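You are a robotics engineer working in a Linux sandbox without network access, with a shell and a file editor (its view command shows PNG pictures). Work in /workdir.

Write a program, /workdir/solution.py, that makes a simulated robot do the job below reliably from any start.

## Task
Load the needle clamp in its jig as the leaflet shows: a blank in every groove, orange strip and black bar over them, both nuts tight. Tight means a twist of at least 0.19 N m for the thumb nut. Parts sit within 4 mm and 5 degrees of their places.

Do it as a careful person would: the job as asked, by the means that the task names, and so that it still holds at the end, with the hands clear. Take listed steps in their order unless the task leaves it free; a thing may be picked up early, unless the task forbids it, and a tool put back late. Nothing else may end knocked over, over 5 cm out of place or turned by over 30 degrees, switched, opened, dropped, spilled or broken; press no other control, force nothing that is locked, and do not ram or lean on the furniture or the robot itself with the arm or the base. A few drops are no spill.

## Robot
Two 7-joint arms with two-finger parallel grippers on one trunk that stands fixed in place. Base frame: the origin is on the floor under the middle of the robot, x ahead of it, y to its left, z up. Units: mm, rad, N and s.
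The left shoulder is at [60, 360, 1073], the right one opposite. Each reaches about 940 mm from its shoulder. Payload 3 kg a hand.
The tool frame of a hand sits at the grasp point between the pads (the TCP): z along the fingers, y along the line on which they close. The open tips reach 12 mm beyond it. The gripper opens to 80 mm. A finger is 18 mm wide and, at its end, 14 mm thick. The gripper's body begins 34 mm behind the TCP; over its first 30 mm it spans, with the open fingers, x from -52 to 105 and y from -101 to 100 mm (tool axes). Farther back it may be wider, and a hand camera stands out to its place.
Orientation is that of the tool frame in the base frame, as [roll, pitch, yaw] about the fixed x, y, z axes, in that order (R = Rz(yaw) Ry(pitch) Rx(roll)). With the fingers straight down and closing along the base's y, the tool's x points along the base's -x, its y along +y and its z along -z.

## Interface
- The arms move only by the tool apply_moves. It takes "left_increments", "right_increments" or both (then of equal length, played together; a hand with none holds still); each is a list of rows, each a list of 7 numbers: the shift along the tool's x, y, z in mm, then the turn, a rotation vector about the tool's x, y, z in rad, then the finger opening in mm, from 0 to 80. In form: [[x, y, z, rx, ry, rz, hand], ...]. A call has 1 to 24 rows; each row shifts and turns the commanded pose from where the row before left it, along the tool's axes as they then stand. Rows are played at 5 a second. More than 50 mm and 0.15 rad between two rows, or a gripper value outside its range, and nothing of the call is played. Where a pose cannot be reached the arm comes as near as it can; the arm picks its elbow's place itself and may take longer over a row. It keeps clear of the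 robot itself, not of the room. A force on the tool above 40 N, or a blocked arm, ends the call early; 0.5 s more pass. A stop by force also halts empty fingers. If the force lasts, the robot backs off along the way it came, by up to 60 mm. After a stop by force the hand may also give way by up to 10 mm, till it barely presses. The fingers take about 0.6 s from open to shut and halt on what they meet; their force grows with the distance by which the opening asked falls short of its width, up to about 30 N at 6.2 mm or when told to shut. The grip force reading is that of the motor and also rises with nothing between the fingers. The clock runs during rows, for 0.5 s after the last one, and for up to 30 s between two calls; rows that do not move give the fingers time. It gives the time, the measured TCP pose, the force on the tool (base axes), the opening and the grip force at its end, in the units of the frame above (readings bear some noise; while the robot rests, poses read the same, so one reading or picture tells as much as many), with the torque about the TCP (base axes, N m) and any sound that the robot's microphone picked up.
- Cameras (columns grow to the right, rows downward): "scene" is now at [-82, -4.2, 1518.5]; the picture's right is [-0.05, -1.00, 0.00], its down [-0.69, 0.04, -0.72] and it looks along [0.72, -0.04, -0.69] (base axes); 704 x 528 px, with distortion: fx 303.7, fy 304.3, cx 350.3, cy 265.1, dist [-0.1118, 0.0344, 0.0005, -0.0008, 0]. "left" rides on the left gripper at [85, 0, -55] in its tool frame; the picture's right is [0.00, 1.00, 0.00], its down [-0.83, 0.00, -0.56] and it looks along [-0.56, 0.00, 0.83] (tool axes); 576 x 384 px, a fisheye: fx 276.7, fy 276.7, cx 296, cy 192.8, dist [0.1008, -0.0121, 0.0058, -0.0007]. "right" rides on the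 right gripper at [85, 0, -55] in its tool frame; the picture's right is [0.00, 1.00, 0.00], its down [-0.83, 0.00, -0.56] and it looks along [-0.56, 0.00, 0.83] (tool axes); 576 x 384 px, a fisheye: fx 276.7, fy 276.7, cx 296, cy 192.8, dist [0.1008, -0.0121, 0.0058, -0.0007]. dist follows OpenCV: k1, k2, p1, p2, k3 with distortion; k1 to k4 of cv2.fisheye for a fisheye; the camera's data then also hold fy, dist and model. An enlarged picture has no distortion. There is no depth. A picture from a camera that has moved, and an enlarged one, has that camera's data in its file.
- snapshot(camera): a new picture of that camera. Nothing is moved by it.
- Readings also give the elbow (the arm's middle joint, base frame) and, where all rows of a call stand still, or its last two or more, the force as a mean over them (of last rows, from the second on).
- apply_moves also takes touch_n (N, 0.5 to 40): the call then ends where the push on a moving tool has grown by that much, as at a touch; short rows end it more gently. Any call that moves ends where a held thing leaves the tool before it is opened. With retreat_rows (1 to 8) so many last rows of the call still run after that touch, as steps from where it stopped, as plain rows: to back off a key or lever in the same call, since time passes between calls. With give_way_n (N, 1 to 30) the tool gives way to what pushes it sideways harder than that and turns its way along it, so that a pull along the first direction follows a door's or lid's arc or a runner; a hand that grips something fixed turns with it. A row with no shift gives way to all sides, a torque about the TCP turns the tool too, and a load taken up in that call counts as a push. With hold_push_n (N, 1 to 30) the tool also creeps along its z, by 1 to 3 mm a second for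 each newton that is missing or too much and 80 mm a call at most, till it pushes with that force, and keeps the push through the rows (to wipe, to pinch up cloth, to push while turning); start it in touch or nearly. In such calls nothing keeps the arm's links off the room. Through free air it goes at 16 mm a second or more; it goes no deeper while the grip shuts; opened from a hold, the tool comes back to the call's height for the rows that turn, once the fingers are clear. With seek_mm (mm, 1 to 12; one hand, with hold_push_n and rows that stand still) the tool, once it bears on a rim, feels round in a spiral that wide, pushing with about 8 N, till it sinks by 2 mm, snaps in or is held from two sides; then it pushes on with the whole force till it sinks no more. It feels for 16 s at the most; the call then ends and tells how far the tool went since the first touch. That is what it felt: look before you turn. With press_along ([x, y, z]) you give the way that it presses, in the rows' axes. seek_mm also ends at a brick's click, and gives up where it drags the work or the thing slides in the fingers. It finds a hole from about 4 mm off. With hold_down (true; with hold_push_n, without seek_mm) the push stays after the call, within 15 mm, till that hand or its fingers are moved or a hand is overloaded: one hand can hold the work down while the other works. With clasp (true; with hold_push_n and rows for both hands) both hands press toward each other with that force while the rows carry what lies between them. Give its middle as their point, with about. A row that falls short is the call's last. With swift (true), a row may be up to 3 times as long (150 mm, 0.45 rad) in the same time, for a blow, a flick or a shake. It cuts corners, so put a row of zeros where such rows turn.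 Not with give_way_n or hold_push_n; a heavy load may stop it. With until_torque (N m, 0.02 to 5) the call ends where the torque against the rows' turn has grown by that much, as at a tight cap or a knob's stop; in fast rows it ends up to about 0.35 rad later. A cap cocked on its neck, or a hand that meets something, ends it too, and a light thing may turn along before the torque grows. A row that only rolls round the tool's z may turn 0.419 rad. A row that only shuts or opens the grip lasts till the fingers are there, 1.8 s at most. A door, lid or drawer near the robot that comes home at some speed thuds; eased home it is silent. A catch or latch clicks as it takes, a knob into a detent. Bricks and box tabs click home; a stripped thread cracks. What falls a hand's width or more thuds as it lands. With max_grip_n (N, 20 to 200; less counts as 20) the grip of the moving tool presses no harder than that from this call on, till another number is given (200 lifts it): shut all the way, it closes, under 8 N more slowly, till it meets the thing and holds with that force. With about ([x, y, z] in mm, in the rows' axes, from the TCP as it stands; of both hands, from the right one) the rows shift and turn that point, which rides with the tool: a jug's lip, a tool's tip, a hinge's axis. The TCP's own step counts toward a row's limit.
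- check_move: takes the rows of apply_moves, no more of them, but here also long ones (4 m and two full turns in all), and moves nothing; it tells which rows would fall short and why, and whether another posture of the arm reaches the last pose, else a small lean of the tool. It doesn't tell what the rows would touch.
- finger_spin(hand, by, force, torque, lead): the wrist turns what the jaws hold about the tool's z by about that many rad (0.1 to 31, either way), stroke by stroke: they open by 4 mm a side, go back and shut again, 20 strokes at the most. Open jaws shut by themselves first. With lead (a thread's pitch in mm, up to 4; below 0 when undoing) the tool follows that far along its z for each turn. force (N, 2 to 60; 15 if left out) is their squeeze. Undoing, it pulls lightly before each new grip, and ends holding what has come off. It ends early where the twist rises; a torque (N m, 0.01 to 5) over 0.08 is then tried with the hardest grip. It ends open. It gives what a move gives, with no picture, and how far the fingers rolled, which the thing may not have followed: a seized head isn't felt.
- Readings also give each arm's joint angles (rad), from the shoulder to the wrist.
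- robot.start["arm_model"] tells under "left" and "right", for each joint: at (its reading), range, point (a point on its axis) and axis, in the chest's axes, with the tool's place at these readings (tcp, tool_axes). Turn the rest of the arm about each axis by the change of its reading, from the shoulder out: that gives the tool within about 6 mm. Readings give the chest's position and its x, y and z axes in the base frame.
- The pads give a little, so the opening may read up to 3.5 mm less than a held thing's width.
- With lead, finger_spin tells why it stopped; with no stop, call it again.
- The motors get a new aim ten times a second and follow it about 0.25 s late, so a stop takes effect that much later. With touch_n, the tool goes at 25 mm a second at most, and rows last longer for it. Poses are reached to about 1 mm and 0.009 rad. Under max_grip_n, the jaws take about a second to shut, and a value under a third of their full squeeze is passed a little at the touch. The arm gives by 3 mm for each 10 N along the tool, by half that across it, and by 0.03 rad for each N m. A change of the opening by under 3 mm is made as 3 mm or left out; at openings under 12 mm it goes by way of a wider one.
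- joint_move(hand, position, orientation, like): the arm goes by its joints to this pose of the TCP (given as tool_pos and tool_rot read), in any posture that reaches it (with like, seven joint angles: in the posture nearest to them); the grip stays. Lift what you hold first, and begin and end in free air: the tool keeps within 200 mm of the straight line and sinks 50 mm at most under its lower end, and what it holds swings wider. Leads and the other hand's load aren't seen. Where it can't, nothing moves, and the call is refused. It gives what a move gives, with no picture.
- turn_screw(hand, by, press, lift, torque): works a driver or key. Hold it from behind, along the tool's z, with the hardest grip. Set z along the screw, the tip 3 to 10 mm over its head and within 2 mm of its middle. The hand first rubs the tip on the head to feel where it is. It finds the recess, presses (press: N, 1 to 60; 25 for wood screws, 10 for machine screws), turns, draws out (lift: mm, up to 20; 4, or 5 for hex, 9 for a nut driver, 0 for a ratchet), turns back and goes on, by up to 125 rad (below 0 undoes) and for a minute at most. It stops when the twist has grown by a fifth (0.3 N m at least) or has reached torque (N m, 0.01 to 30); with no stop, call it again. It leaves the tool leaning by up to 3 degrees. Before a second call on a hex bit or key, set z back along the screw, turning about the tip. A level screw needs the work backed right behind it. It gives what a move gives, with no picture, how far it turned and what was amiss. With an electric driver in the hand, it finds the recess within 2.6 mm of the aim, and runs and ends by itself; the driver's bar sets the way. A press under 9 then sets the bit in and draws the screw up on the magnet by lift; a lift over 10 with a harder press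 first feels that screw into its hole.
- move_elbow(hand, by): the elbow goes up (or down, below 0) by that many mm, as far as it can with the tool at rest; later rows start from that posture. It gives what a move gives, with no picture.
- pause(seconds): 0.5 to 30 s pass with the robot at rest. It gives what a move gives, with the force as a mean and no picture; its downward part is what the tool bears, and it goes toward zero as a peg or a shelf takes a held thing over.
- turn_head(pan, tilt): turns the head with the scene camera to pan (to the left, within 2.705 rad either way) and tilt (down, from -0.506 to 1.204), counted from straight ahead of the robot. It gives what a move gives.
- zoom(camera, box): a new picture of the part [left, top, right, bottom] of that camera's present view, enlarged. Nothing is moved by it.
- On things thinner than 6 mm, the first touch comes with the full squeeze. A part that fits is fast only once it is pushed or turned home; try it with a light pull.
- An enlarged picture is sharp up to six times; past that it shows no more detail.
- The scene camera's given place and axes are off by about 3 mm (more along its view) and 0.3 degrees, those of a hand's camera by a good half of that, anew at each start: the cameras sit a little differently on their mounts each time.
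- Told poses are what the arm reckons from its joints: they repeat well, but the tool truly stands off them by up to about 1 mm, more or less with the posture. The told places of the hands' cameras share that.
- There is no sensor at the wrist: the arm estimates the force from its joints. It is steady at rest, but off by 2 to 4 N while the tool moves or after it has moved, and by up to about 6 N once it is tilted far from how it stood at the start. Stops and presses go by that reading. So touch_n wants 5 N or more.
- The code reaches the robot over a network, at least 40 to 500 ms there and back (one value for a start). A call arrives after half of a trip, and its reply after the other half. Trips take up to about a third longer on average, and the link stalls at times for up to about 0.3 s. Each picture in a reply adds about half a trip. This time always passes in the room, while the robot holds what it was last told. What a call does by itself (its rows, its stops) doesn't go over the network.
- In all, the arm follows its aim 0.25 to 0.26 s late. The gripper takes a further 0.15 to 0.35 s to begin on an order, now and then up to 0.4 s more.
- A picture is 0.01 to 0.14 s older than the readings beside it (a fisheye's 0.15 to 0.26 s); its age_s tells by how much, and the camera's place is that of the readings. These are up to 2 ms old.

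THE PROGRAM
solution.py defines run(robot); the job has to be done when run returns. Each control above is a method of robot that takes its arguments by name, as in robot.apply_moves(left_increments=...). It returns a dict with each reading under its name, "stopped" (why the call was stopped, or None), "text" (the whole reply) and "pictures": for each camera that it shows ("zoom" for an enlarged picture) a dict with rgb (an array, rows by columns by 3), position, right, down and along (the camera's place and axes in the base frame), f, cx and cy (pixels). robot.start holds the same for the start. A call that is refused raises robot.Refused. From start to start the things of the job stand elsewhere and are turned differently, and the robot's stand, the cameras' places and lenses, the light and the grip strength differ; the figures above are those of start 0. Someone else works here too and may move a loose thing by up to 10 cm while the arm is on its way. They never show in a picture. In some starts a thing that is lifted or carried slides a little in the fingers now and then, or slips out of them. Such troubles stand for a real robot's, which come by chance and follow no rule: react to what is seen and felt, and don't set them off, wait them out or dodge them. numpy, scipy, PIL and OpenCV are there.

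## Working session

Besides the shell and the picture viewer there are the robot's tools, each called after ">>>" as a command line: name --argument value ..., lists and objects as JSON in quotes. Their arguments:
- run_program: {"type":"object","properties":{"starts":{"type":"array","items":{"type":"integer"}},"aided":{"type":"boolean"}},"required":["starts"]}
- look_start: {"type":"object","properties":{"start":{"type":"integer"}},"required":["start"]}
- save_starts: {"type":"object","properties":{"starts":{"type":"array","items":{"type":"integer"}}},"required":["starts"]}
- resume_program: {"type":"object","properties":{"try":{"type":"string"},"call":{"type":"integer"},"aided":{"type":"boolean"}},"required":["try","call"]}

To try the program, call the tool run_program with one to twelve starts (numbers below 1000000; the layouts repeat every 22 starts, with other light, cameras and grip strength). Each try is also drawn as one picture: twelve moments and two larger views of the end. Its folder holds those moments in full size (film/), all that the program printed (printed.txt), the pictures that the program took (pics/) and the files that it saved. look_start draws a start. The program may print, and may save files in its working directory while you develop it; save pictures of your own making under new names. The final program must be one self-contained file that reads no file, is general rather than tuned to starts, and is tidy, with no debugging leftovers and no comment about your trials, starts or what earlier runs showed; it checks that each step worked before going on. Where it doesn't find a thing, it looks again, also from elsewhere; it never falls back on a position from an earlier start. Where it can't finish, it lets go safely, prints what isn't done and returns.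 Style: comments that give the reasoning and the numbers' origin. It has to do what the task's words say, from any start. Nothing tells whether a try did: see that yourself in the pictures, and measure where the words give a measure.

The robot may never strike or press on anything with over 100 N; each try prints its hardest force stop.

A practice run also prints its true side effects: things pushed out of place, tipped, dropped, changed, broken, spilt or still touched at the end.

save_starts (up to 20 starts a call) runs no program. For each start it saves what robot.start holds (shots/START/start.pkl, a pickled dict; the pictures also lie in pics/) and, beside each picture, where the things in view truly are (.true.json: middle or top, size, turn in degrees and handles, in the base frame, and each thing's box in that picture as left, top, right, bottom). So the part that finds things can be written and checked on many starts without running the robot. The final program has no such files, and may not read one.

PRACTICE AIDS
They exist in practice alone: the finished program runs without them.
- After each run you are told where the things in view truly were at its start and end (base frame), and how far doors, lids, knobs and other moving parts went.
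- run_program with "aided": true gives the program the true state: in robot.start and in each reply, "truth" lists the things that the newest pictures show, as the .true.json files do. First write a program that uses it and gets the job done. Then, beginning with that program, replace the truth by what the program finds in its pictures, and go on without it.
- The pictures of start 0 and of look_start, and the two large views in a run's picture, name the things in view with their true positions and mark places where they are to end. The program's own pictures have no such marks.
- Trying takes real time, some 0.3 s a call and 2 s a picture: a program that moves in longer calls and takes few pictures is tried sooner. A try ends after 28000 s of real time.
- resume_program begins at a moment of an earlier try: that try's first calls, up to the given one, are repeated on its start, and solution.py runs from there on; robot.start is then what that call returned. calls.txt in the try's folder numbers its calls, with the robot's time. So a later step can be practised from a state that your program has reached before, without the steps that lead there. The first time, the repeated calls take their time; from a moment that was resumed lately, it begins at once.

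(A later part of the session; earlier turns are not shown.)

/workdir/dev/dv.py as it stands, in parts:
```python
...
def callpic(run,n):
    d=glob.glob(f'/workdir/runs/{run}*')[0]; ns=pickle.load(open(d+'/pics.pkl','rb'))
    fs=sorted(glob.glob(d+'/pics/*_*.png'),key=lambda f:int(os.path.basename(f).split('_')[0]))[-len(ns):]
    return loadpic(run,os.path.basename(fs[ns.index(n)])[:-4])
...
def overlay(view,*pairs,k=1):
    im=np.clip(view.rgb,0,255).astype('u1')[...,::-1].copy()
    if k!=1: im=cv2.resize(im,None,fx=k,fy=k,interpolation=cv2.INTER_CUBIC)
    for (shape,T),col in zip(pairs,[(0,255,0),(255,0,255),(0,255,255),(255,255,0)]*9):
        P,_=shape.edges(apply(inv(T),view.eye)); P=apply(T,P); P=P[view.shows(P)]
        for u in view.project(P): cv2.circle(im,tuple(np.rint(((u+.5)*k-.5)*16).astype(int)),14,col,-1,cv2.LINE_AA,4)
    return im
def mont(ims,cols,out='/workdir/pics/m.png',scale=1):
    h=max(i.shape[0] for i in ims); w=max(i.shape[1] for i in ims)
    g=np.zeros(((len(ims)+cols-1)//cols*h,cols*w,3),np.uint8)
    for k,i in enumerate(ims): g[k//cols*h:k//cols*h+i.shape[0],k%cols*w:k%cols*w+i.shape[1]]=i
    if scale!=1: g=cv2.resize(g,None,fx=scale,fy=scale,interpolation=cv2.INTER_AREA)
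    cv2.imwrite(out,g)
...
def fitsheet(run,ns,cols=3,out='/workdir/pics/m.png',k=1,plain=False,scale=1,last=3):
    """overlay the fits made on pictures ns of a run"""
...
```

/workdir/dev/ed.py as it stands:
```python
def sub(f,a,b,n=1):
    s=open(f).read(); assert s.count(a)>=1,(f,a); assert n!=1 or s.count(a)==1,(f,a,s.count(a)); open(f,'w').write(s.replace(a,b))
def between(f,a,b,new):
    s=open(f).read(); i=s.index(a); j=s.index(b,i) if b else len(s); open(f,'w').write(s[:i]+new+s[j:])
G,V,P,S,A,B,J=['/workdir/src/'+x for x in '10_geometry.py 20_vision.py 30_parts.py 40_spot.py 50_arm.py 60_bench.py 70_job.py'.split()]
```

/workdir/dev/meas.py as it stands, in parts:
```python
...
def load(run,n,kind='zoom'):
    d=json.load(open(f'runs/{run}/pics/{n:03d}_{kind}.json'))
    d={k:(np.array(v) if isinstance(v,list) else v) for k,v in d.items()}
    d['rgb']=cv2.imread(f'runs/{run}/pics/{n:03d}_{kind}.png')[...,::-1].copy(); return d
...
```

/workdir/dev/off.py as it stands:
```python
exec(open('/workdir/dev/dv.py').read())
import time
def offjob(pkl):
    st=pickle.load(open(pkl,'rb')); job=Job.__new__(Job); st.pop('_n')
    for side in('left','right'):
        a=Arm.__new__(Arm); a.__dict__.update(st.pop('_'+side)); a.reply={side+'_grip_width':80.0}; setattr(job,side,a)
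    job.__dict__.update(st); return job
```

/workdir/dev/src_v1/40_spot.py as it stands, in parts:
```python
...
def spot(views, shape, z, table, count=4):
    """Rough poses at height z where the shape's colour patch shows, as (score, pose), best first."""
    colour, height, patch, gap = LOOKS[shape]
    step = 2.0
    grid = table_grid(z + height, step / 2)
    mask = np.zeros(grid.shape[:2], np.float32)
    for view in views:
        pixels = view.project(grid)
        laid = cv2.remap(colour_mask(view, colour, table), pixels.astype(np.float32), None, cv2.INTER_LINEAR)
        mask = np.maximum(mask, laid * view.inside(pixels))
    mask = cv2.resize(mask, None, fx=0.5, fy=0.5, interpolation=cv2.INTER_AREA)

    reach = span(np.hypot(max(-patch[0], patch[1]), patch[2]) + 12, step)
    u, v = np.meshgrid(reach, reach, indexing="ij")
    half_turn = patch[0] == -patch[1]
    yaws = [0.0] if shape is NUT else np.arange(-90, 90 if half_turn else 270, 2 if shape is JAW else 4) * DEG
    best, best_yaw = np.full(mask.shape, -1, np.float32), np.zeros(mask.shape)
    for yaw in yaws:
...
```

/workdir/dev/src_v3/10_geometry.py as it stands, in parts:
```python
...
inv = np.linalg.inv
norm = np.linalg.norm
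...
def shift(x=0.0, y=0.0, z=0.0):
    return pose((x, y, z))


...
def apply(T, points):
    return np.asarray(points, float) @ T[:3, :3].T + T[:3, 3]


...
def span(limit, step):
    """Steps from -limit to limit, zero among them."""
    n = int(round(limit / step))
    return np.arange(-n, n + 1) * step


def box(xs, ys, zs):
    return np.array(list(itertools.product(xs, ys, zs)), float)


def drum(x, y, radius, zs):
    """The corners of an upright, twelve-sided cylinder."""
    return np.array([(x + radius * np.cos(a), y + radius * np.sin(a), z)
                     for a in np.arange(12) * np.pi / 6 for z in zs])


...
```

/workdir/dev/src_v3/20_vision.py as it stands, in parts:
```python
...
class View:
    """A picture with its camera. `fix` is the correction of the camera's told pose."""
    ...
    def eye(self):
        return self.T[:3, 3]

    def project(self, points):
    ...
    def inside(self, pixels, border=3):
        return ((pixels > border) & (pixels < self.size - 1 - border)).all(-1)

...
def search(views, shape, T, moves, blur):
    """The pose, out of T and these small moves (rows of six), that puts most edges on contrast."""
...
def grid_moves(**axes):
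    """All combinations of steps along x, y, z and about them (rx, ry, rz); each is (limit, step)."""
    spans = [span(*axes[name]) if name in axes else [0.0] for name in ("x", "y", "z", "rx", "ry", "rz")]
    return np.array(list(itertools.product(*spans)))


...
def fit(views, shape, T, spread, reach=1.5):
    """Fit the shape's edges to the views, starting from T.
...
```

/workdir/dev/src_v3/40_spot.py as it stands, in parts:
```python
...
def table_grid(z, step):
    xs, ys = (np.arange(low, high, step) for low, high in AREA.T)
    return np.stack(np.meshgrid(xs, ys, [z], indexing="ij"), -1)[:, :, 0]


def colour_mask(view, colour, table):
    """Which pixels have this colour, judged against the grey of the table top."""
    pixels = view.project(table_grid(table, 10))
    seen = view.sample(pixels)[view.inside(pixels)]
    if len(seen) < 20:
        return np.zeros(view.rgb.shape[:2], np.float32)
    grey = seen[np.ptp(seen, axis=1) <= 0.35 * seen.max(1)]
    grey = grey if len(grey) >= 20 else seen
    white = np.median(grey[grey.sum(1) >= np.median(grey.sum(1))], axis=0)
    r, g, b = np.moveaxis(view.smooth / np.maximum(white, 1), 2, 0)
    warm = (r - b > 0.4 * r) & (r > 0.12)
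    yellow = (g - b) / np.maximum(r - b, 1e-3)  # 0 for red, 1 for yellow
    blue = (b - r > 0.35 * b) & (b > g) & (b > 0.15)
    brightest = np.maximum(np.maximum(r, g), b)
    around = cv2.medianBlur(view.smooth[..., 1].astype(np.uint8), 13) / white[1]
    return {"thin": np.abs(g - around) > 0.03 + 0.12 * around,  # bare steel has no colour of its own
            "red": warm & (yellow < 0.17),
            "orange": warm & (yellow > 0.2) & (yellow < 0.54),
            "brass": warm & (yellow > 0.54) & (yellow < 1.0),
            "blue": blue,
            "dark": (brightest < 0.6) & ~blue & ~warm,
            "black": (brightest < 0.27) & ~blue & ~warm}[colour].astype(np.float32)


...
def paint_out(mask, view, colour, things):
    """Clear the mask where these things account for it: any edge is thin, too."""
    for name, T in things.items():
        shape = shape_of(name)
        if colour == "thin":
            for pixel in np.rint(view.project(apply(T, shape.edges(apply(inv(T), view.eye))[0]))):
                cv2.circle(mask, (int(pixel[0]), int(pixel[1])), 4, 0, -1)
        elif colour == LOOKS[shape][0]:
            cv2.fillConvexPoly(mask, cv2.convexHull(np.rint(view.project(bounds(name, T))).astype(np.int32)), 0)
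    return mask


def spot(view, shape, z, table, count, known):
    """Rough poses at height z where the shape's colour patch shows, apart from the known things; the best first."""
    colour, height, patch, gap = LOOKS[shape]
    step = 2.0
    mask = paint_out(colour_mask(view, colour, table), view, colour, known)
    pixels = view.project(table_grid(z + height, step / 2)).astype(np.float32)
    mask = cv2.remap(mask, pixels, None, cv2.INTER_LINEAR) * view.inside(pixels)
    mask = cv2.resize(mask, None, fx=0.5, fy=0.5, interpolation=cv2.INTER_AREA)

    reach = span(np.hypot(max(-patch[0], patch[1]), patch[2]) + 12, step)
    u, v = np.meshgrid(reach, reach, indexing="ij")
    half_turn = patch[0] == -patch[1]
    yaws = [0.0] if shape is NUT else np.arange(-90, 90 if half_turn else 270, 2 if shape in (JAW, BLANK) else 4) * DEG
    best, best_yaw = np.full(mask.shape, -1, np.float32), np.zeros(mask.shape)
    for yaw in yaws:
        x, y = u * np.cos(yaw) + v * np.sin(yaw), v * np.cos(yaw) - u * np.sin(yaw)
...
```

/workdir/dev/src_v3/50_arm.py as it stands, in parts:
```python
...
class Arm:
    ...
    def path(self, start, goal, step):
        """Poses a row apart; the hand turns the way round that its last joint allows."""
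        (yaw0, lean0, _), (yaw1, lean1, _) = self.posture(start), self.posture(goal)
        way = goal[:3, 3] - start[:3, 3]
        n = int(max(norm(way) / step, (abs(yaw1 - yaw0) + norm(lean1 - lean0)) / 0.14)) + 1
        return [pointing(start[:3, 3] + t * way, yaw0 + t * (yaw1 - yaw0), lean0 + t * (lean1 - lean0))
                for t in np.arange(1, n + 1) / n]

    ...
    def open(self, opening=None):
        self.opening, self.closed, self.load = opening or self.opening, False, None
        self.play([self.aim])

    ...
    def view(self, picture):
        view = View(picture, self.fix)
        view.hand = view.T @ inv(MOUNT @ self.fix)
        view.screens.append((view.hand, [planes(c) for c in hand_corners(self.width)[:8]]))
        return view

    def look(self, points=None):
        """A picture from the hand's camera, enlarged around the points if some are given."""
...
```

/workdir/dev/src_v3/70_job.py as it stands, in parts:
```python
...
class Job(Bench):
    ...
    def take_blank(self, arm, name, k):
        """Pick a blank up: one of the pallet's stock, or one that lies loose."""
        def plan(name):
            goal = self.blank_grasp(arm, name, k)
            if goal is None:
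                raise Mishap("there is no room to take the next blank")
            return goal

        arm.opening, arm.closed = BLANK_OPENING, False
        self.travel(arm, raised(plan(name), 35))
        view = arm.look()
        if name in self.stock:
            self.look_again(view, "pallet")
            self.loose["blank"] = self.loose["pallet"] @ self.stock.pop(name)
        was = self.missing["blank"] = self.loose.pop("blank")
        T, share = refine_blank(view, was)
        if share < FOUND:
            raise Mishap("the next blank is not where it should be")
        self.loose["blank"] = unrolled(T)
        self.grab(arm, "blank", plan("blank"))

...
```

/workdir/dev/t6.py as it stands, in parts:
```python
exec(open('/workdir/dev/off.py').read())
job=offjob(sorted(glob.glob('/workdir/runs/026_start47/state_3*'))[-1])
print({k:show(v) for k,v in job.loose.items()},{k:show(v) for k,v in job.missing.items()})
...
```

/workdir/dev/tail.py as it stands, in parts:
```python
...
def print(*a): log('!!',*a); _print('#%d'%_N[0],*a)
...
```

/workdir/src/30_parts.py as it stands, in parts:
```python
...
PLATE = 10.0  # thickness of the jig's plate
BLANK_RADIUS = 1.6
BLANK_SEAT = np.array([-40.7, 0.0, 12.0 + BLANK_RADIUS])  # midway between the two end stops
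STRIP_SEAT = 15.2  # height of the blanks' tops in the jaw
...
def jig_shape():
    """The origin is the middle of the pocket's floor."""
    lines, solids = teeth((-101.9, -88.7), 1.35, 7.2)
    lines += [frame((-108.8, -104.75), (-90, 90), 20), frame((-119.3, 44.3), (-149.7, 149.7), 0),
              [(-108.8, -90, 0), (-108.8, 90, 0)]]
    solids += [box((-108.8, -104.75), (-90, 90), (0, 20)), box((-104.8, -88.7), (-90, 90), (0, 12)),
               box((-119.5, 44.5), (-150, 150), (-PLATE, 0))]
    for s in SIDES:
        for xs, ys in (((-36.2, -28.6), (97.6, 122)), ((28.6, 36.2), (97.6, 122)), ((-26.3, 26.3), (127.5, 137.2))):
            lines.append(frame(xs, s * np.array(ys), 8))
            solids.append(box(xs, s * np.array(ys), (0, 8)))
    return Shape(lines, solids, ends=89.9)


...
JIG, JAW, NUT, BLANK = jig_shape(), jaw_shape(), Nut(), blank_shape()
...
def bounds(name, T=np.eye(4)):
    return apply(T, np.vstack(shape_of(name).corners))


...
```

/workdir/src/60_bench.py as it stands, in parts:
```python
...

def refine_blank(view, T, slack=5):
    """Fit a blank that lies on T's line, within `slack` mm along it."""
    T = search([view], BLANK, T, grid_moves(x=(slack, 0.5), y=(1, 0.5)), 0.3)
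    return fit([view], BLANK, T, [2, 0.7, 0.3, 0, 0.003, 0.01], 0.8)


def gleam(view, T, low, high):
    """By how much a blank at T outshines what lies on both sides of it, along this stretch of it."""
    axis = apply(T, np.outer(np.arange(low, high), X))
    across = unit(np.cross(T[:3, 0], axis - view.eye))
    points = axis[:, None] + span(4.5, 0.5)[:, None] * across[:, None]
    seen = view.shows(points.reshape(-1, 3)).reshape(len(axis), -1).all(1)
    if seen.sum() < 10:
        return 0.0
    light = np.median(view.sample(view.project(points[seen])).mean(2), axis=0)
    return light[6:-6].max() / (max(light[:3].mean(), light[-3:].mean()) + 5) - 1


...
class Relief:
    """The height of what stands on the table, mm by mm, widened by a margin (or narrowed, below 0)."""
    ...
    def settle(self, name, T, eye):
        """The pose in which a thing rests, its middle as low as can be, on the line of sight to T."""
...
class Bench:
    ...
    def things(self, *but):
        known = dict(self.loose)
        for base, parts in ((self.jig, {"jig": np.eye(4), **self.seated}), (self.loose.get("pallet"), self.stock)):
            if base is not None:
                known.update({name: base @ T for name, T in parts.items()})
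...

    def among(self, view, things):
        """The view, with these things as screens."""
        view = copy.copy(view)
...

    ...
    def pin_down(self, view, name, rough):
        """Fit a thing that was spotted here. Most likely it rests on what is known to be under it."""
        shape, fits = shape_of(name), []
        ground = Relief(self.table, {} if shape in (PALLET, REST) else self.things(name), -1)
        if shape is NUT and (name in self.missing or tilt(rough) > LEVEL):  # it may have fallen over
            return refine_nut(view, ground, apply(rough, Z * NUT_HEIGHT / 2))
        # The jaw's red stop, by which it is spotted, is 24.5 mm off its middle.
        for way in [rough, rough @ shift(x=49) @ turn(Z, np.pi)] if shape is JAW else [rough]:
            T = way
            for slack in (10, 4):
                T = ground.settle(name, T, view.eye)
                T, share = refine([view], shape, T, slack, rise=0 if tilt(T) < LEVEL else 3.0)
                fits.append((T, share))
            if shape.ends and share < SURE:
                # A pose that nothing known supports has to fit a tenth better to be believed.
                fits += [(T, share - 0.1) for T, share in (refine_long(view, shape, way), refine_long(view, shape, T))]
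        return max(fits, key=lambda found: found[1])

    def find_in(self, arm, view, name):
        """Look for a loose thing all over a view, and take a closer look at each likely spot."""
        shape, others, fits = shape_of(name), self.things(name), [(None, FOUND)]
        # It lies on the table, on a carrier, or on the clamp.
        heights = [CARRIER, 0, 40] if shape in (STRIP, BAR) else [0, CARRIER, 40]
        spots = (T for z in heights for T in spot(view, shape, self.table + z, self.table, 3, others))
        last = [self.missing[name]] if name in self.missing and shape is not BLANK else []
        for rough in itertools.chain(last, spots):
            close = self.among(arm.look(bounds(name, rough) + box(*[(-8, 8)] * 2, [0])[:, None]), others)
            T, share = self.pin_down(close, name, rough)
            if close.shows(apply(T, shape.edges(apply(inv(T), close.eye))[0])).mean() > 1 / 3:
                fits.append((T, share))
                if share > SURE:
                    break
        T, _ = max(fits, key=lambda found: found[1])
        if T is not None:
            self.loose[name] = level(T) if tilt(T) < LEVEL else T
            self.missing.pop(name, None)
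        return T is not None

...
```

```bash
cd /workdir && cat > dev/t4.py <<'E'
exec(open('/workdir/dev/off.py').read())
ims=[]
for r,n in (('48',100),('48',135),('49',131),('49',140),('52',181),('52',184)):
    im=callpic('026_start'+r,n)['rgb'][...,::-1].copy()
    if im.shape[0]==im.shape[1]: im=cv2.resize(im,(384,384))
    cv2.putText(im,f'{r} {n}',(3,14),0,0.5,(0,255,255),1); ims.append(im)
mont(ims,3)
E
python dev/t4.py; for s in 48 49 52; do echo == $s; awk '/dropped blank/{f=1} f' runs/026_start$s/log.txt | grep -m1 TRUTH | tr ';' '\n' | grep blank | tr '\n' ' '; done
```

```text
== 48
  blank [778.0, -131.0, 764.0] y-90.0 t1   blank [754.0, 282.0, 766.0] y-98.0 t17   blank [750.0, 325.0, 762.0] y-98.0 t0   blank [745.0, 307.0, 762.0] y-98.0 t0   blank [743.0, 289.0, 762.0] y-98.0 t0   blank [742.0, 271.0, 762.0] y-98.0 t0   blank [737.0, 254.0, 762.0] y-98.0 t0   blank [736.0, 236.0, 762.0] y-98.0 t0   blank [734.0, 218.0, 762.0] y-98.0 t0   blank [730.0, 200.0, 762.0] y-98.0 t0 == 49
  blank [776.0, -131.0, 764.0] y-90.0 t18   blank [777.0, -113.0, 764.0] y-90.0 t3   blank [777.0, -95.0, 764.0] y90.0 t148   blank [776.0, -77.0, 764.0] y-90.0 t9   blank [721.0, 74.0, 752.0] y94.0 t104   blank [689.0, 240.0, 762.0] y-58.0 t0   blank [696.0, 224.0, 762.0] y-58.0 t0   blank [707.0, 209.0, 762.0] y-58.0 t0   blank [717.0, 194.0, 762.0] y-58.0 t0   blank [725.0, 178.0, 762.0] y-58.0 t0 == 52
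  blank [775.0, -131.0, 764.0] y-90.0 t35   blank [777.0, -113.0, 764.0] y-90.0 t21   blank [778.0, -95.0, 764.0] y-90.0 t5   blank [777.0, -77.0, 764.0] y-90.0 t5   blank [776.0, -59.0, 764.0] y-90.0 t18   blank [775.0, -41.0, 764.0] y-90.0 t8   blank [777.0, -23.0, 764.0] y-90.0 t27   blank [776.0, -5.0, 764.0] y-90.0 t33   blank [777.0, 13.0, 764.0] y-90.0 t31   blank [759.0, 40.0, 761.0] y54.0 t123 
```

View /workdir/pics/m.png

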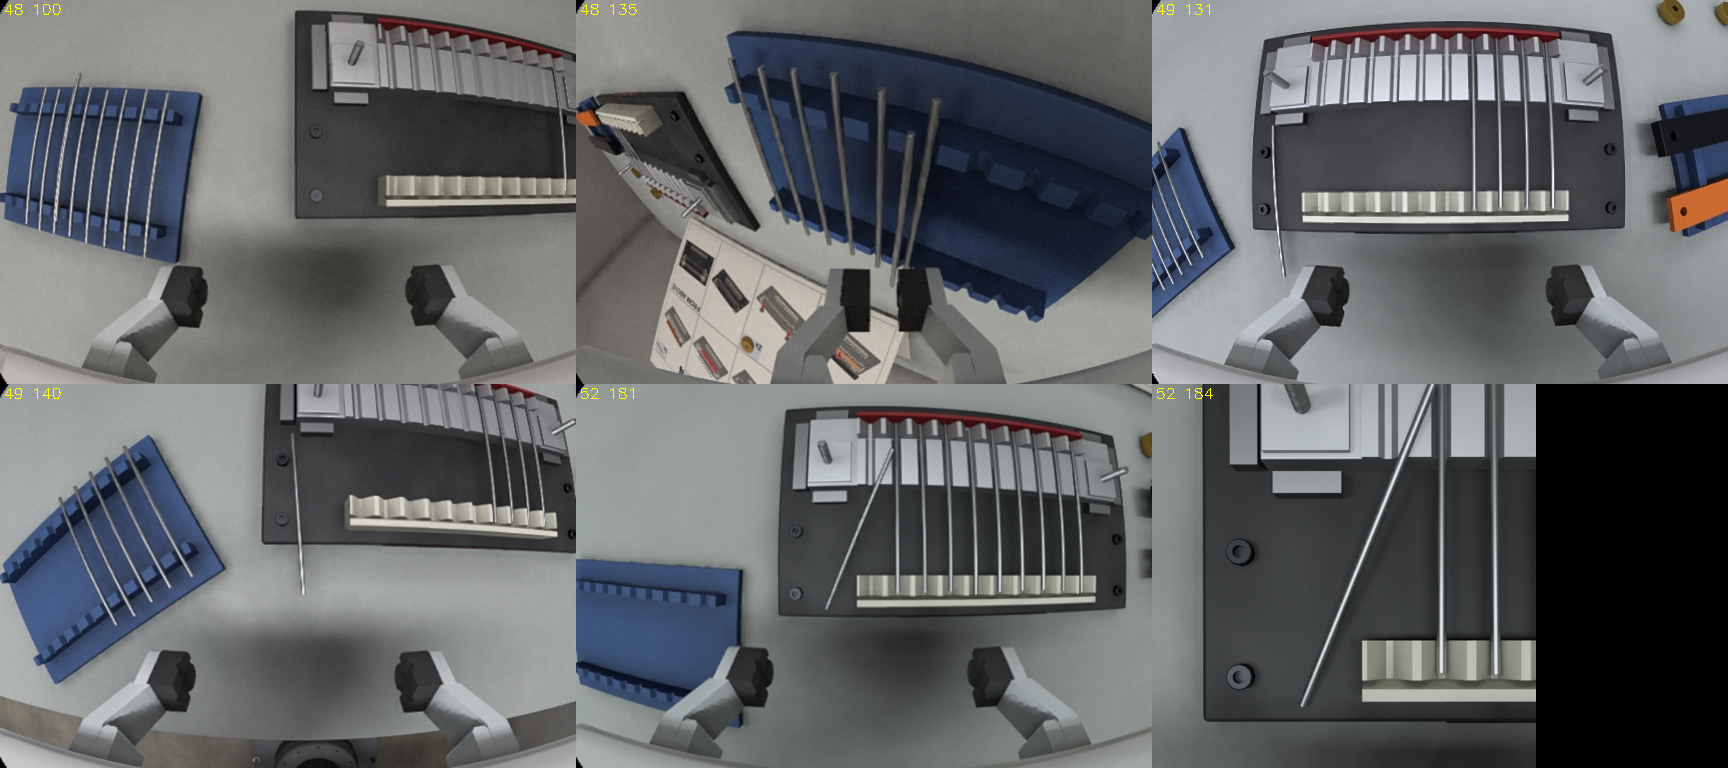

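```bash
cd /workdir && awk '/fit BLANK \[145\]/{f=1} f' runs/026_start49/log.txt | grep -v TRUTH | cut -c1-175 | sed -n 3,40p; cat > dev/t4.py <<'E'
exec(open('/workdir/dev/off.py').read())
ns=pickle.load(open('/workdir/runs/026_start49/pics.pkl','rb')); ns=[n for n in ns if n>146][:4]
fitsheet('026_start49',ns,cols=2,last=1)
E
python dev/t4.py
```

```text
   find_in ('blank', 140, True, '[722.54  72.44 750.76] [0.   0.   4.06]')
#146 t319 apply_ l rows24  -> [635.2  74.4 826.6] w10.2 g0 F[-2.1  1.3  0.2]  q [ 0.4  0.6  0.   2.  -0.5  0.3  0.5]
#147 t321 apply_ l rows10  -> [718.2  73.3 798.8] w10.2 g0 F[-3.1 -0.5  2.1]  q [ 0.4  0.8  0.   1.7 -0.3  0.5  0.7]
   fit BLANK [148] [723.53  73.21 750.73] [-0.    0.    4.11] q0.93 moved [ 0.04  0.2  -0.03] 178:0.93
#149 t323 apply_ l rows2  -> [719.   73.  788.3] w10.2 g0 F[-3.  -0.8  1.4]  q [ 0.4  0.8  0.   1.6 -0.3  0.5  0.7]
#150 t327 apply_ l rows18 {'touch_n': 7.0} -> [719.1  72.7 768.9] w10.2 g0 F[-1.6  0.8  1.7] stopped in row 18 (left hand): the force on the tool changed by as much as was ask
!! Mishap: the fingers met something on their way to the blank.
== checkpoint load_blank call 150 real 493 s
#151 t333 apply_ l rows24  -> [693.   56.8 836.6] w80.0 g0 F[-3.   1.7  0.5]  q [ 0.3  0.7  0.2  1.8 -1.1  0.3 -1. ]
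#152 t336 apply_ l rows10  -> [692.7  39.7 854.9] w80.0 g0 F[-1.   3.5  0.7]  q [ 0.3  0.7  0.2  1.8 -1.3  0.3 -1.6]
   fit shape [153] [817.69 -50.85 749.48] [ 0.14 -0.45 -0.09] q0.94 moved [ 0.25 -0.12  0.01] 185:0.86 2539:0.95 233:0.95
   gleams_in 0 1.53
   gleams_in 1 1.89
   gleams_in 2 1.79
   gleams_in 3 1.93
   gleams_in 4 -0.08
   gleams_in 5 -0.09
   gleams_in 6 -0.06
   gleams_in 7 -0.08
   gleams_in 8 -0.08
   gleams_in 9 -0.08
#154 t339 apply_ l rows6  -> [ 691.8 -139.9  854.2] w80.0 g0 F[-1.8  2.8  0.8]  q [ 0.5  1.   0.3  1.3 -1.1  0.6 -1.7]
   fit shape [155] [818.38 -50.88 749.58] [ 0.04 -0.23 -0.15] q0.87 moved [ 0.19 -0.03  0.1 ] 224:0.92 2540:0.86 190:0.87
   gleams_in 0 1.08
   gleams_in 1 1.14
   gleams_in 2 1.34
   gleams_in 3 0.91
   gleams_in 4 -0.07
   gleams_in 5 -0.08
   gleams_in 6 -0.09
   gleams_in 7 -0.09
   gleams_in 8 -0.09
   gleams_in 9 -0.08
#156 t342 apply_ l rows6  -> [634.8  73.4 854.9] w80.0 g0 F[-2.8  0.7 -0.1]  q [ 0.3  0.5  0.1  2.  -1.5  0.3 -1.4]
   fit BLANK [158] [722.39  74.35 750.88] [ 0.01 -0.25  3.93] q0.53 moved [-0.12  0.56 -0.  ] 176:0.53
   fit BLANK [158] [722.56  72.88 750.88] [ 0.01 -0.26  3.43] q0.63 moved [ 0.07 -0.48  0.  ] 176:0.63
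   fit BLANK [159] [541.44  24.75 741.18] [ -0.    -0.   -89.97] q0.57 moved [-0.17 -0.11 -0.  ] 178:0.57
   fit BLANK [159] [541.44  24.81 741.18] [ -0.01  -0.01 -89.96] q0.57 moved [-0.06  0.   -0.  ] 178:0.56
```

View /workdir/pics/m.png

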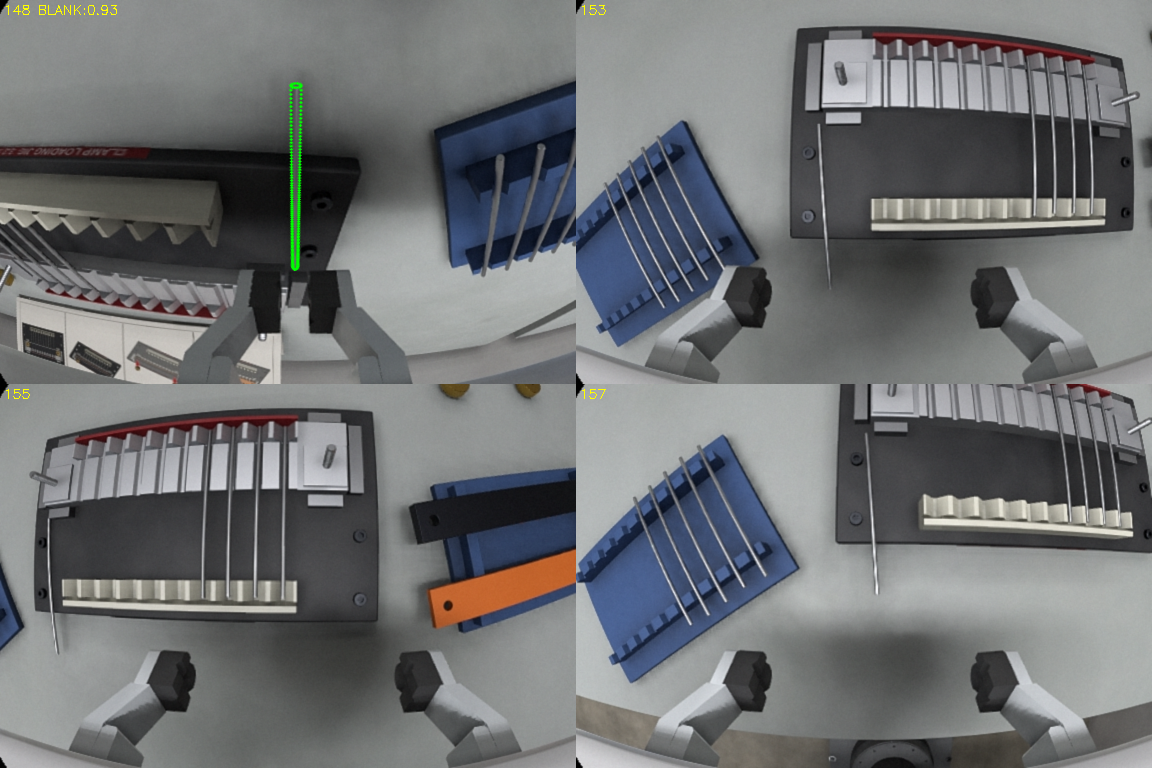

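```bash
cd /workdir && ls shots | tr '\n' ' '; cat > dev/t4.py <<'E'
exec(open('/workdir/dev/off.py').read())
job=offjob('/workdir/runs/026_start49/state_150_load_blank.pkl')
F=pickle.load(open('/workdir/runs/026_start49/fits.pkl','rb'))
for n,px in ((153,[(232,152),(231,216),(550,162),(548,213)]),(155,[(43,158),(42,211),(360,152),(360,215)])):
    fix,T=[(dict(vs)[n],T) for vs,nm,T,q in F if n in dict(vs)][-1]
    v=View(callpic('026_start49',n),fix)
    g=np.stack(np.meshgrid(np.arange(-130,50,.25),np.arange(-160,160,.25),[6.0],indexing='ij'),-1).reshape(-1,3)
    u=v.project(apply(T,g))
    print([g[np.argmin(norm(u-p,axis=1))] for p in px])
E
python dev/t4.py; python - <<'E'
import glob,json
for f in sorted(glob.glob('/workdir/shots/*/pics/*scene*.true.json'),key=lambda f:int(f.split('/')[3]))[:24]:
    d=json.load(open(f)); th=d['things'] if isinstance(d,dict) else d
    print(f.split('/')[3],[(t['name'],t.get('centre'),t.get('yaw')) for t in th if 'jig' in t['name'] or 'table' in t['name'] or 'pallet' in t['name']])
E
```

```text
0 1 10 11 2 3 4 5 6 7 8 9 [array([-56.75, 135.  ,   6.  ]), array([-101.75,  135.5 ,    6.  ]), array([ -57.25, -132.  ,    6.  ]), array([-101.75, -129.75,    6.  ])]
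[array([-57.25, 130.25,   6.  ]), array([-103.5,  131. ,    6. ]), array([ -57.5, -134.5,    6. ]), array([-101.5 , -134.75,    6.  ])]
0 [('blank pallet', [709.0, 226.0, 752.0], -90.0)]
1 []
2 []
3 [('blank pallet', [676.0, 233.0, 752.0], -58.0)]
4 [('blank pallet', [742.0, 280.0, 752.0], -98.0)]
5 []
6 [('blank pallet', [778.0, 273.0, 752.0], -107.0)]
7 [('blank pallet', [700.0, 231.0, 752.0], -67.0)]
8 [('blank pallet', [673.0, 236.0, 752.0], -94.0)]
9 [('blank pallet', [693.0, 232.0, 752.0], -98.0)]
10 []
11 []
```

```bash
cd /workdir && cat > /tmp/e.py <<'E'
exec(open('dev/ed.py').read())
sub(P,'''            solids.append(box(xs, s * np.array(ys), (0, 8)))
''','''            solids.append(box(xs, s * np.array(ys), (0, 8)))
        solids += [drum(x, s * 135, 5, (0, 6)) for x in (-102, -57)]  # the heads of its bolts
''')
E
python /tmp/e.py; awk '/dropped blank/{f=1} f' runs/026_start52/log.txt | grep '!!\|find_in' | cut -c1-120 | head -20;  awk '/dropped blank/{f=1} f' runs/026_start49/log.txt | grep '!!\|find_in' | cut -c1-120 | head -30; cat > dev/t4.py <<'E'
exec(open('/workdir/dev/off.py').read())
fitsheet('026_start52',[194,195],cols=2,last=1)
E
python dev/t4.py
```

```text
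!! dropped blank near [780.  32. 823.]
!! Mishap: the blank slipped out of the left hand.
   find_in ('blank', 181, False, '')
   find_in ('blank', 194, True, '[484.8   54.53 740.57] [ 0.    0.   77.94]')
!! Mishap: the next blank is not where it should be.
   find_in ('blank', 205, True, '[514.04 315.95 740.71] [ 0.    0.   73.78]')
   find_in ('blank', 211, True, '[537.42 381.4  740.71] [  0.     0.   -89.52]')
   find_in ('blank', 223, True, '[483.1   45.46 740.71] [ 0.    0.   77.89]')
!! Mishap: the fingers didn't get the blank.
   find_in ('blank', 240, True, '[512.96 310.6  740.81] [ 0.   0.  73.9]')
   find_in ('blank', 247, True, '[535.68 430.7  740.81] [ -0.    -0.   -90.04]')
   find_in ('blank', 259, True, '[482.71  46.4  740.81] [ 0.    0.   77.85]')
!! Mishap: the fingers didn't get the blank.
   find_in ('blank', 275, True, '[513.96 313.51 740.66] [ 0.    0.   73.87]')
   find_in ('blank', 282, True, '[537.65 360.97 740.66] [  0.     0.   -89.93]')
   find_in ('blank', 294, True, '[484.67  51.07 740.66] [ 0.    0.   77.96]')
!! Mishap: the fingers didn't get the blank.
   find_in ('blank', 310, True, '[516.93 322.22 740.8 ] [ 0.    0.   73.92]')
   find_in ('blank', 316, True, '[537.74 481.87 740.8 ] [ -0.    -0.   -90.09]')
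   find_in ('blank', 329, True, '[480.4   35.53 740.8 ] [ 0.    0.   77.81]')
!! dropped blank near [761. -17. 822.]
!! Mishap: the blank slipped out of the left hand.
   find_in ('blank', 131, True, '[722.48  74.97 750.76] [0.   0.   3.46]')
   find_in ('blank', 140, True, '[722.54  72.44 750.76] [0.   0.   4.06]')
!! Mishap: the fingers met something on their way to the blank.
   find_in ('blank', 157, True, '[734.23  73.37 750.92] [0.   0.   4.08]')
!! Mishap: a groove is without its blank.
   find_in ('blank', 253, True, '[477.77  22.81 741.06] [ 0.    0.   77.97]')
!! Mishap: the next blank is not where it should be.
   find_in ('blank', 265, True, '[482.99 195.61 740.81] [ 0.    0.   73.21]')
   find_in ('blank', 272, True, '[536.24 415.67 740.81] [ -0.    -0.   -90.15]')
   find_in ('blank', 278, True, '[477.73  22.09 740.81] [ 0.    0.   78.01]')
!! Mishap: the next blank is not where it should be.
   find_in ('blank', 290, True, '[492.73 233.38 741.22] [ 0.    0.   74.23]')
   find_in ('blank', 297, True, '[537.22 417.3  741.22] [ -0.    -0.   -90.03]')
   find_in ('blank', 304, True, '[478.9   27.44 741.22] [ 0.    0.   78.03]')
!! Mishap: the next blank is not where it should be.
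   find_in ('blank', 317, True, '[493.13 237.26 740.92] [ 0.    0.   74.22]')
   find_in ('blank', 324, True, '[537.42 416.02 740.92] [ -0.    -0.   -90.03]')
   find_in ('blank', 329, True, '[480.96  37.42 740.92] [ 0.    0.   78.08]')
!! Mishap: the next blank is not where it should be.
   find_in ('blank', 341, False, '')
   find_in ('blank', 348, True, '[480.56  37.18 740.95] [ 0.    0.   78.04]')
!! Mishap: the next blank is not where it should be.
   find_in ('blank', 360, False, '')
   find_in ('blank', 367, True, '[477.64  23.15 740.96] [ 0.    0.   77.98]')
!! Mishap: the next blank is not where it should be.
!! Stopped: the next blank is not where it should be.
!! Not done: blank in groove 4 is not in place; strip is not in place; bar is not in place; nut 0 is not in place; nut 1
```

View /workdir/pics/m.png

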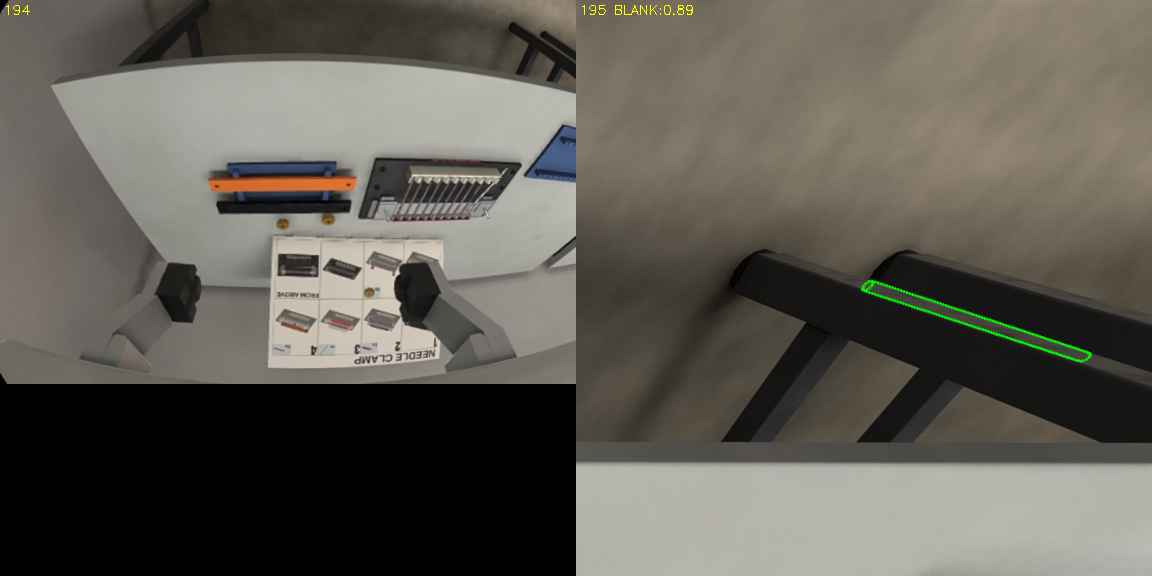

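```bash
cd /workdir && cat > /tmp/e.py <<'E'
exec(open('dev/ed.py').read())
sub(P,'''BLANK_RADIUS = 1.6
''','''TABLE_EDGE = -275.0  # the jig is bolted down, with this much table in front of its pocket
BLANK_RADIUS = 1.6
''')
sub(S,'''    pixels = view.project(table_grid(z + height, step / 2)).astype(np.float32)
    mask = cv2.remap(mask, pixels, None, cv2.INTER_LINEAR) * view.inside(pixels)
''','''    grid = table_grid(z + height, step / 2)
    pixels = view.project(grid).astype(np.float32)
    mask = cv2.remap(mask, pixels, None, cv2.INTER_LINEAR) * view.inside(pixels)
    if shape is BLANK:  # the table's edge and its legs look much like one
        mask *= apply(inv(known["jig"]), grid)[..., 0] > TABLE_EDGE + 15
''')
sub(B,'''def gleam(view''','''def refine_stray(view, ground, rough):
    """Fit a blank that rests on whatever is under it. Only its ends tell where on its line it lies."""
    def fitted(T, slack):
        T = ground.settle("blank", T, view.eye)
        T = search([view], BLANK, T, grid_moves(y=(slack, slack / 8), rz=(slack / 80, slack / 500)), slack / 10)
        return fit([view], BLANK, T, [0.3, 1, 0.5, 0, 0.01, 0.01], 1.0)

    fits = [fitted(fitted(rough @ shift(x=along), 6)[0], 2) for along in span(40, 4)]
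    T, _ = max(fits, key=lambda found: found[1])
    return max((fitted(T @ shift(x=along), 1) for along in span(4, 1)), key=lambda found: found[1])


def gleam(view''')
sub(B,'''        # The jaw's red stop, by which it is spotted''','''        if shape is BLANK:
            return refine_stray(view, Relief(self.table, self.things(name), 0), rough)
        # The jaw's red stop, by which it is spotted''')
sub(B,'''            close = self.among(arm.look(bounds(name, rough) + box(*[(-8, 8)] * 2, [0])[:, None]), others)''',
'''            around = box((-1, 1), (-1, 1), [0])[:, None] * (40 if shape is BLANK else 8)
            close = self.among(arm.look(bounds(name, rough) + around), others)''')
E
python /tmp/e.py; cat > dev/t7.py <<'E'
exec(open('/workdir/dev/off.py').read())
ims=[]
for r,n,truth in (('48',100,(754,282,766)),('49',131,(721,74,752)),('49',140,(721,74,752)),('49',157,(721,74,752)),('52',181,(759,40,761)),('52',194,(759,40,761))):
    r='026_start'+r
    st=[f for f in sorted(glob.glob(f'/workdir/runs/{r}/state_*')) if int(os.path.basename(f).split('_')[1])<n][-1]
    job=offjob(st); arm=job.right if n==194 else job.left; v=arm.view(callpic(r,n)); job.loose.pop('blank',None)
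    arm.look=lambda *a: v
    pd=job.pin_down; L=[]
    job.pin_down=lambda *a:(L.append(pd(*a)),L[-1])[1]
    t=time.time(); ok=job.find_in(arm,v,'blank')
    print(r,n,truth,'%.0fs'%(time.time()-t),[(T[:3,3].round().tolist(),round(float(q),2)) for T,q in L],flush=True)
    ims.append(overlay(v,*[(BLANK,T) for T,q in sorted(L,key=lambda f:-f[1])[:2]]))
mont(ims,3)
E
python dev/t7.py
```

```text
026_start48 100 (754, 282, 766) 6s [([704.0, 264.0, 766.0], 0.93)]
026_start49 131 (721, 74, 752) 6s [([726.0, 75.0, 752.0], 0.91)]
026_start49 140 (721, 74, 752) 6s [([728.0, 74.0, 752.0], 0.89)]
026_start49 157 (721, 74, 752) 6s [([723.0, 74.0, 751.0], 0.95)]
026_start52 181 (759, 40, 761) 11s [([642.0, 221.0, 766.0], 0.51), ([759.0, 41.0, 761.0], 0.97)]
026_start52 194 (759, 40, 761) 7s [([964.0, -70.0, 742.0], 0.96)]
```

View /workdir/pics/m.png

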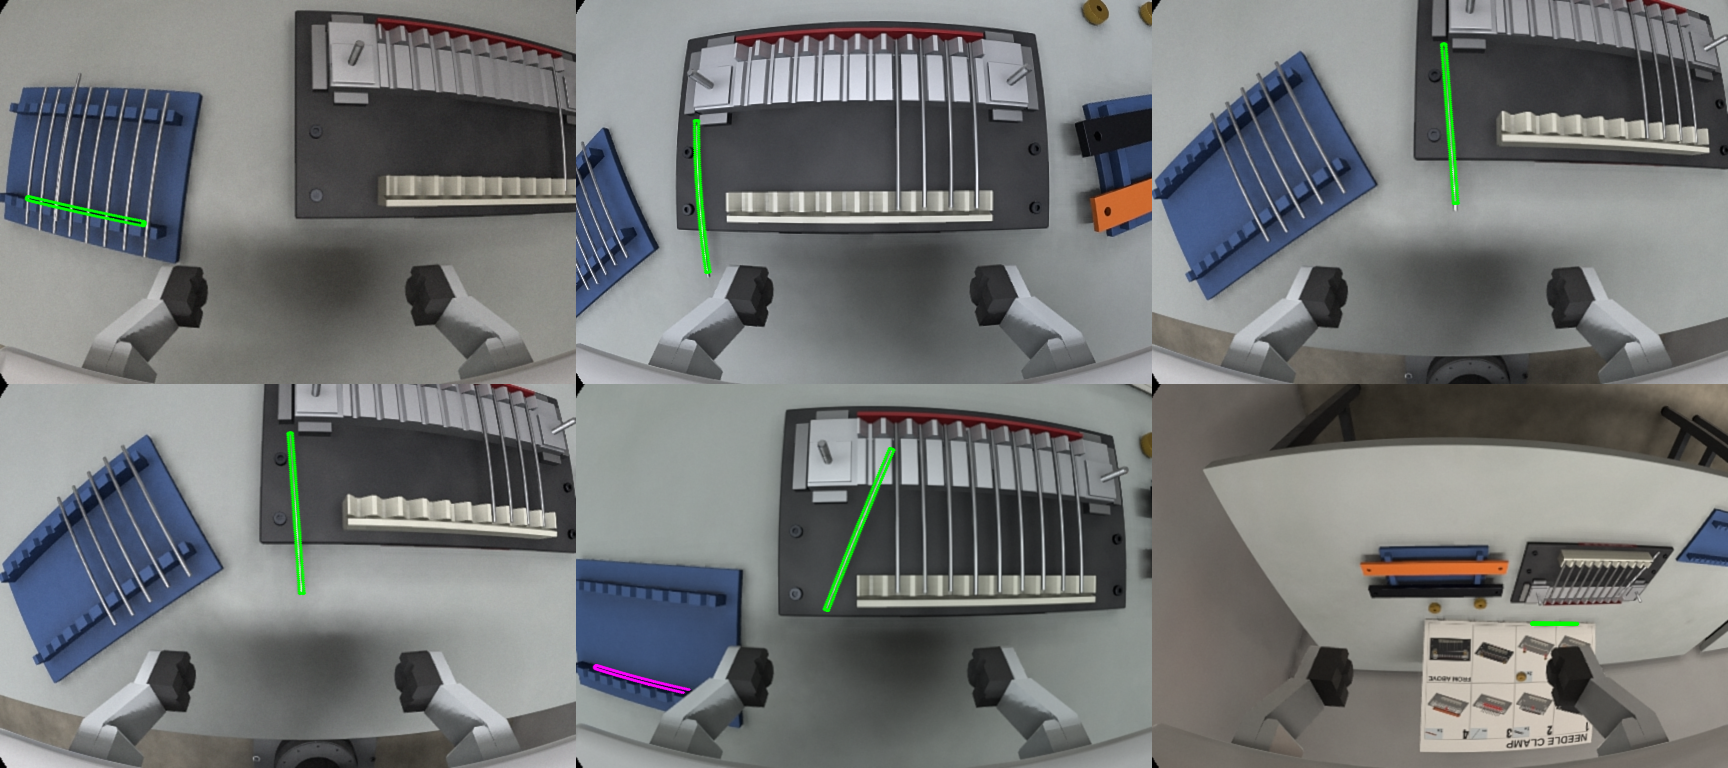

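```bash
cd /workdir && cat > /tmp/e.py <<'E'
exec(open('dev/ed.py').read())
sub(P,'''TABLE_EDGE = -275.0  # the jig is bolted down, with this much table in front of its pocket
''','''TABLE_DEPTH = (-275.0, 145.0)  # the jig is bolted down: the table's edge and the leaflet are this far from its pocket
''')
sub(S,'''    if shape is BLANK:  # the table's edge and its legs look much like one
        mask *= apply(inv(known["jig"]), grid)[..., 0] > TABLE_EDGE + 15
''','''    if shape is BLANK:  # the table's edge, its legs and the leaflet's foot look much like one
        x = apply(inv(known["jig"]), grid)[..., 0]
        mask *= (x > TABLE_DEPTH[0] + 15) & (x < TABLE_DEPTH[1] - 15)
''')
sub(S,'''    around = cv2.medianBlur(view.smooth[..., 1].astype(np.uint8), 13) / white[1]
    return {"thin": np.abs(g - around) > 0.03 + 0.12 * around,  # bare steel has no colour of its own
''','''    # Bare steel has no colour of its own. It outshines a dark ground, and is lighter or darker than the table.
    around = cv2.medianBlur(view.smooth[..., 1].astype(np.uint8), 13) / white[1]
    return {"thin": (np.where(around < 0.6, g - around, np.abs(g - around)) > 0.03 + 0.12 * around) & ~blue,
''')
E
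python /tmp/e.py; python dev/t7.py
```

```text
026_start48 100 (754, 282, 766) 11s [([534.0, 439.0, 743.0], 0.0), ([534.0, 358.0, 743.0], 0.0), ([535.0, 453.0, 743.0], 0.0), ([535.0, 362.0, 743.0], 0.0), ([530.0, -159.0, 743.0], 0.0)]
026_start49 131 (721, 74, 752) 5s [([726.0, 75.0, 752.0], 0.91)]
026_start49 140 (721, 74, 752) 5s [([728.0, 74.0, 752.0], 0.89)]
026_start49 157 (721, 74, 752) 5s [([730.0, 74.0, 751.0], 0.94)]
026_start52 181 (759, 40, 761) 4s [([759.0, 41.0, 761.0], 0.97)]
026_start52 194 (759, 40, 761) 4s [([946.0, -278.0, 742.0], 0.96)]
```

View /workdir/pics/m.png

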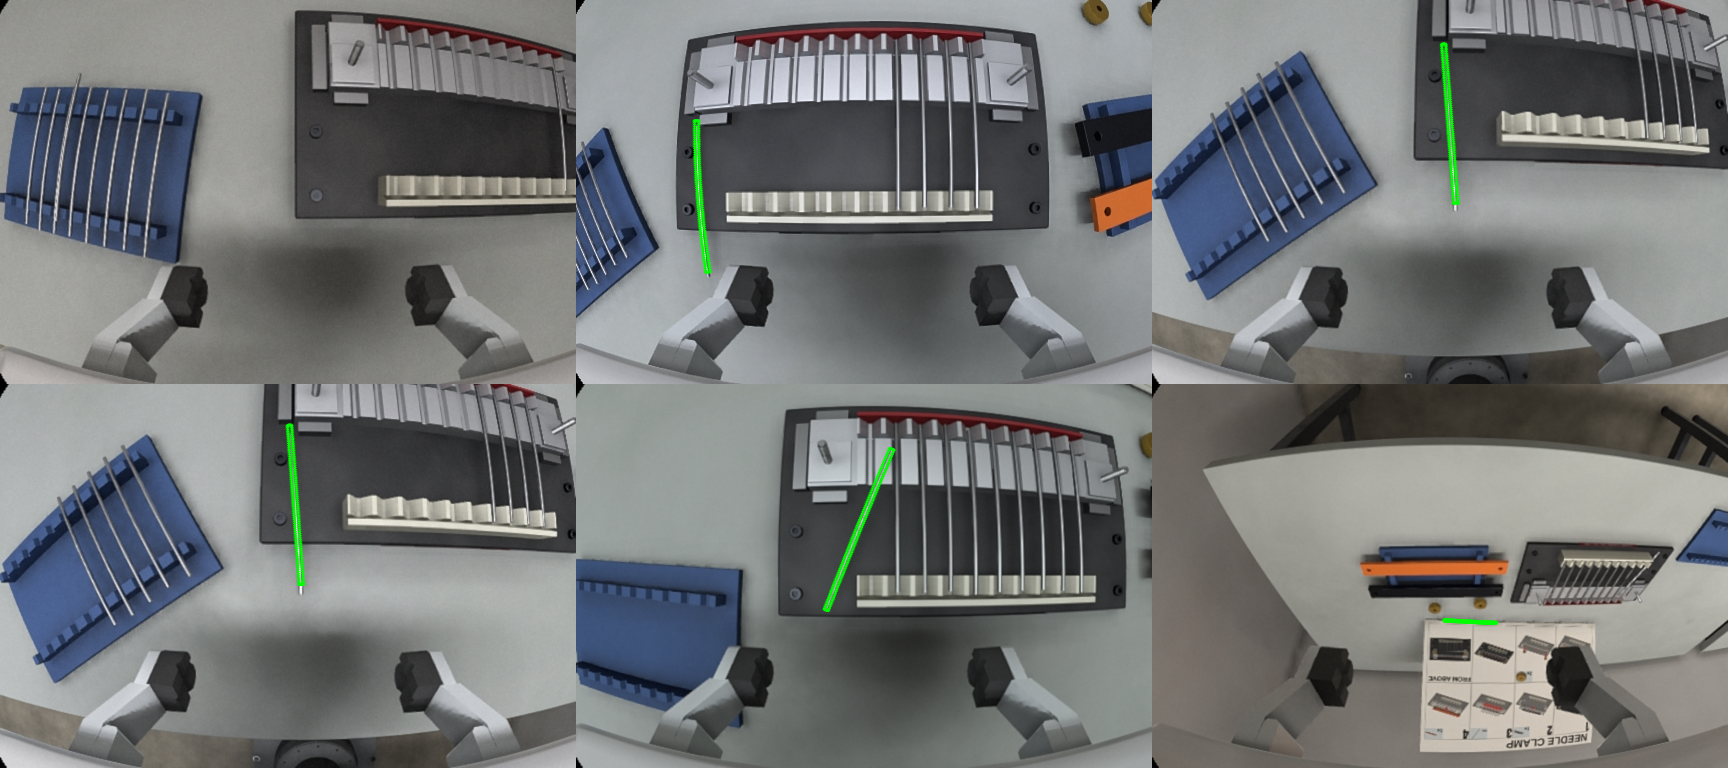

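```bash
cd /workdir && cat > /tmp/e.py <<'E'
exec(open('dev/ed.py').read())
sub(S,'''        x = apply(inv(known["jig"]), grid)[..., 0]
''','''        behind = view.eye + (grid - view.eye) * (table - view.eye[2]) / (z - view.eye[2])
        x = apply(inv(known["jig"]), behind)[..., 0]
''')
sub(S,"int(pixel[1])), 4, 0, -1)","int(pixel[1])), 2, 0, -1)")
sub(J,"T, share = refine_blank(view, was)","T, share = refine_blank(view, was, 12 if name == \"blank\" else 5)")
sub(B,"def refine_blank(view, T, slack=5):","def refine_blank(view, T, slack):")
E
python /tmp/e.py; python dev/t7.py
```

```text
026_start48 100 (754, 282, 766) 7s [([710.0, -36.0, 773.0], 0.94)]
026_start49 131 (721, 74, 752) 7s [([726.0, 75.0, 752.0], 0.91)]
026_start49 140 (721, 74, 752) 6s [([723.0, 74.0, 751.0], 0.99)]
026_start49 157 (721, 74, 752) 6s [([730.0, 74.0, 751.0], 0.94)]
026_start52 181 (759, 40, 761) 7s [([759.0, 41.0, 761.0], 0.97)]
026_start52 194 (759, 40, 761) 6s [([736.0, 32.0, 772.0], 0.82)]
```

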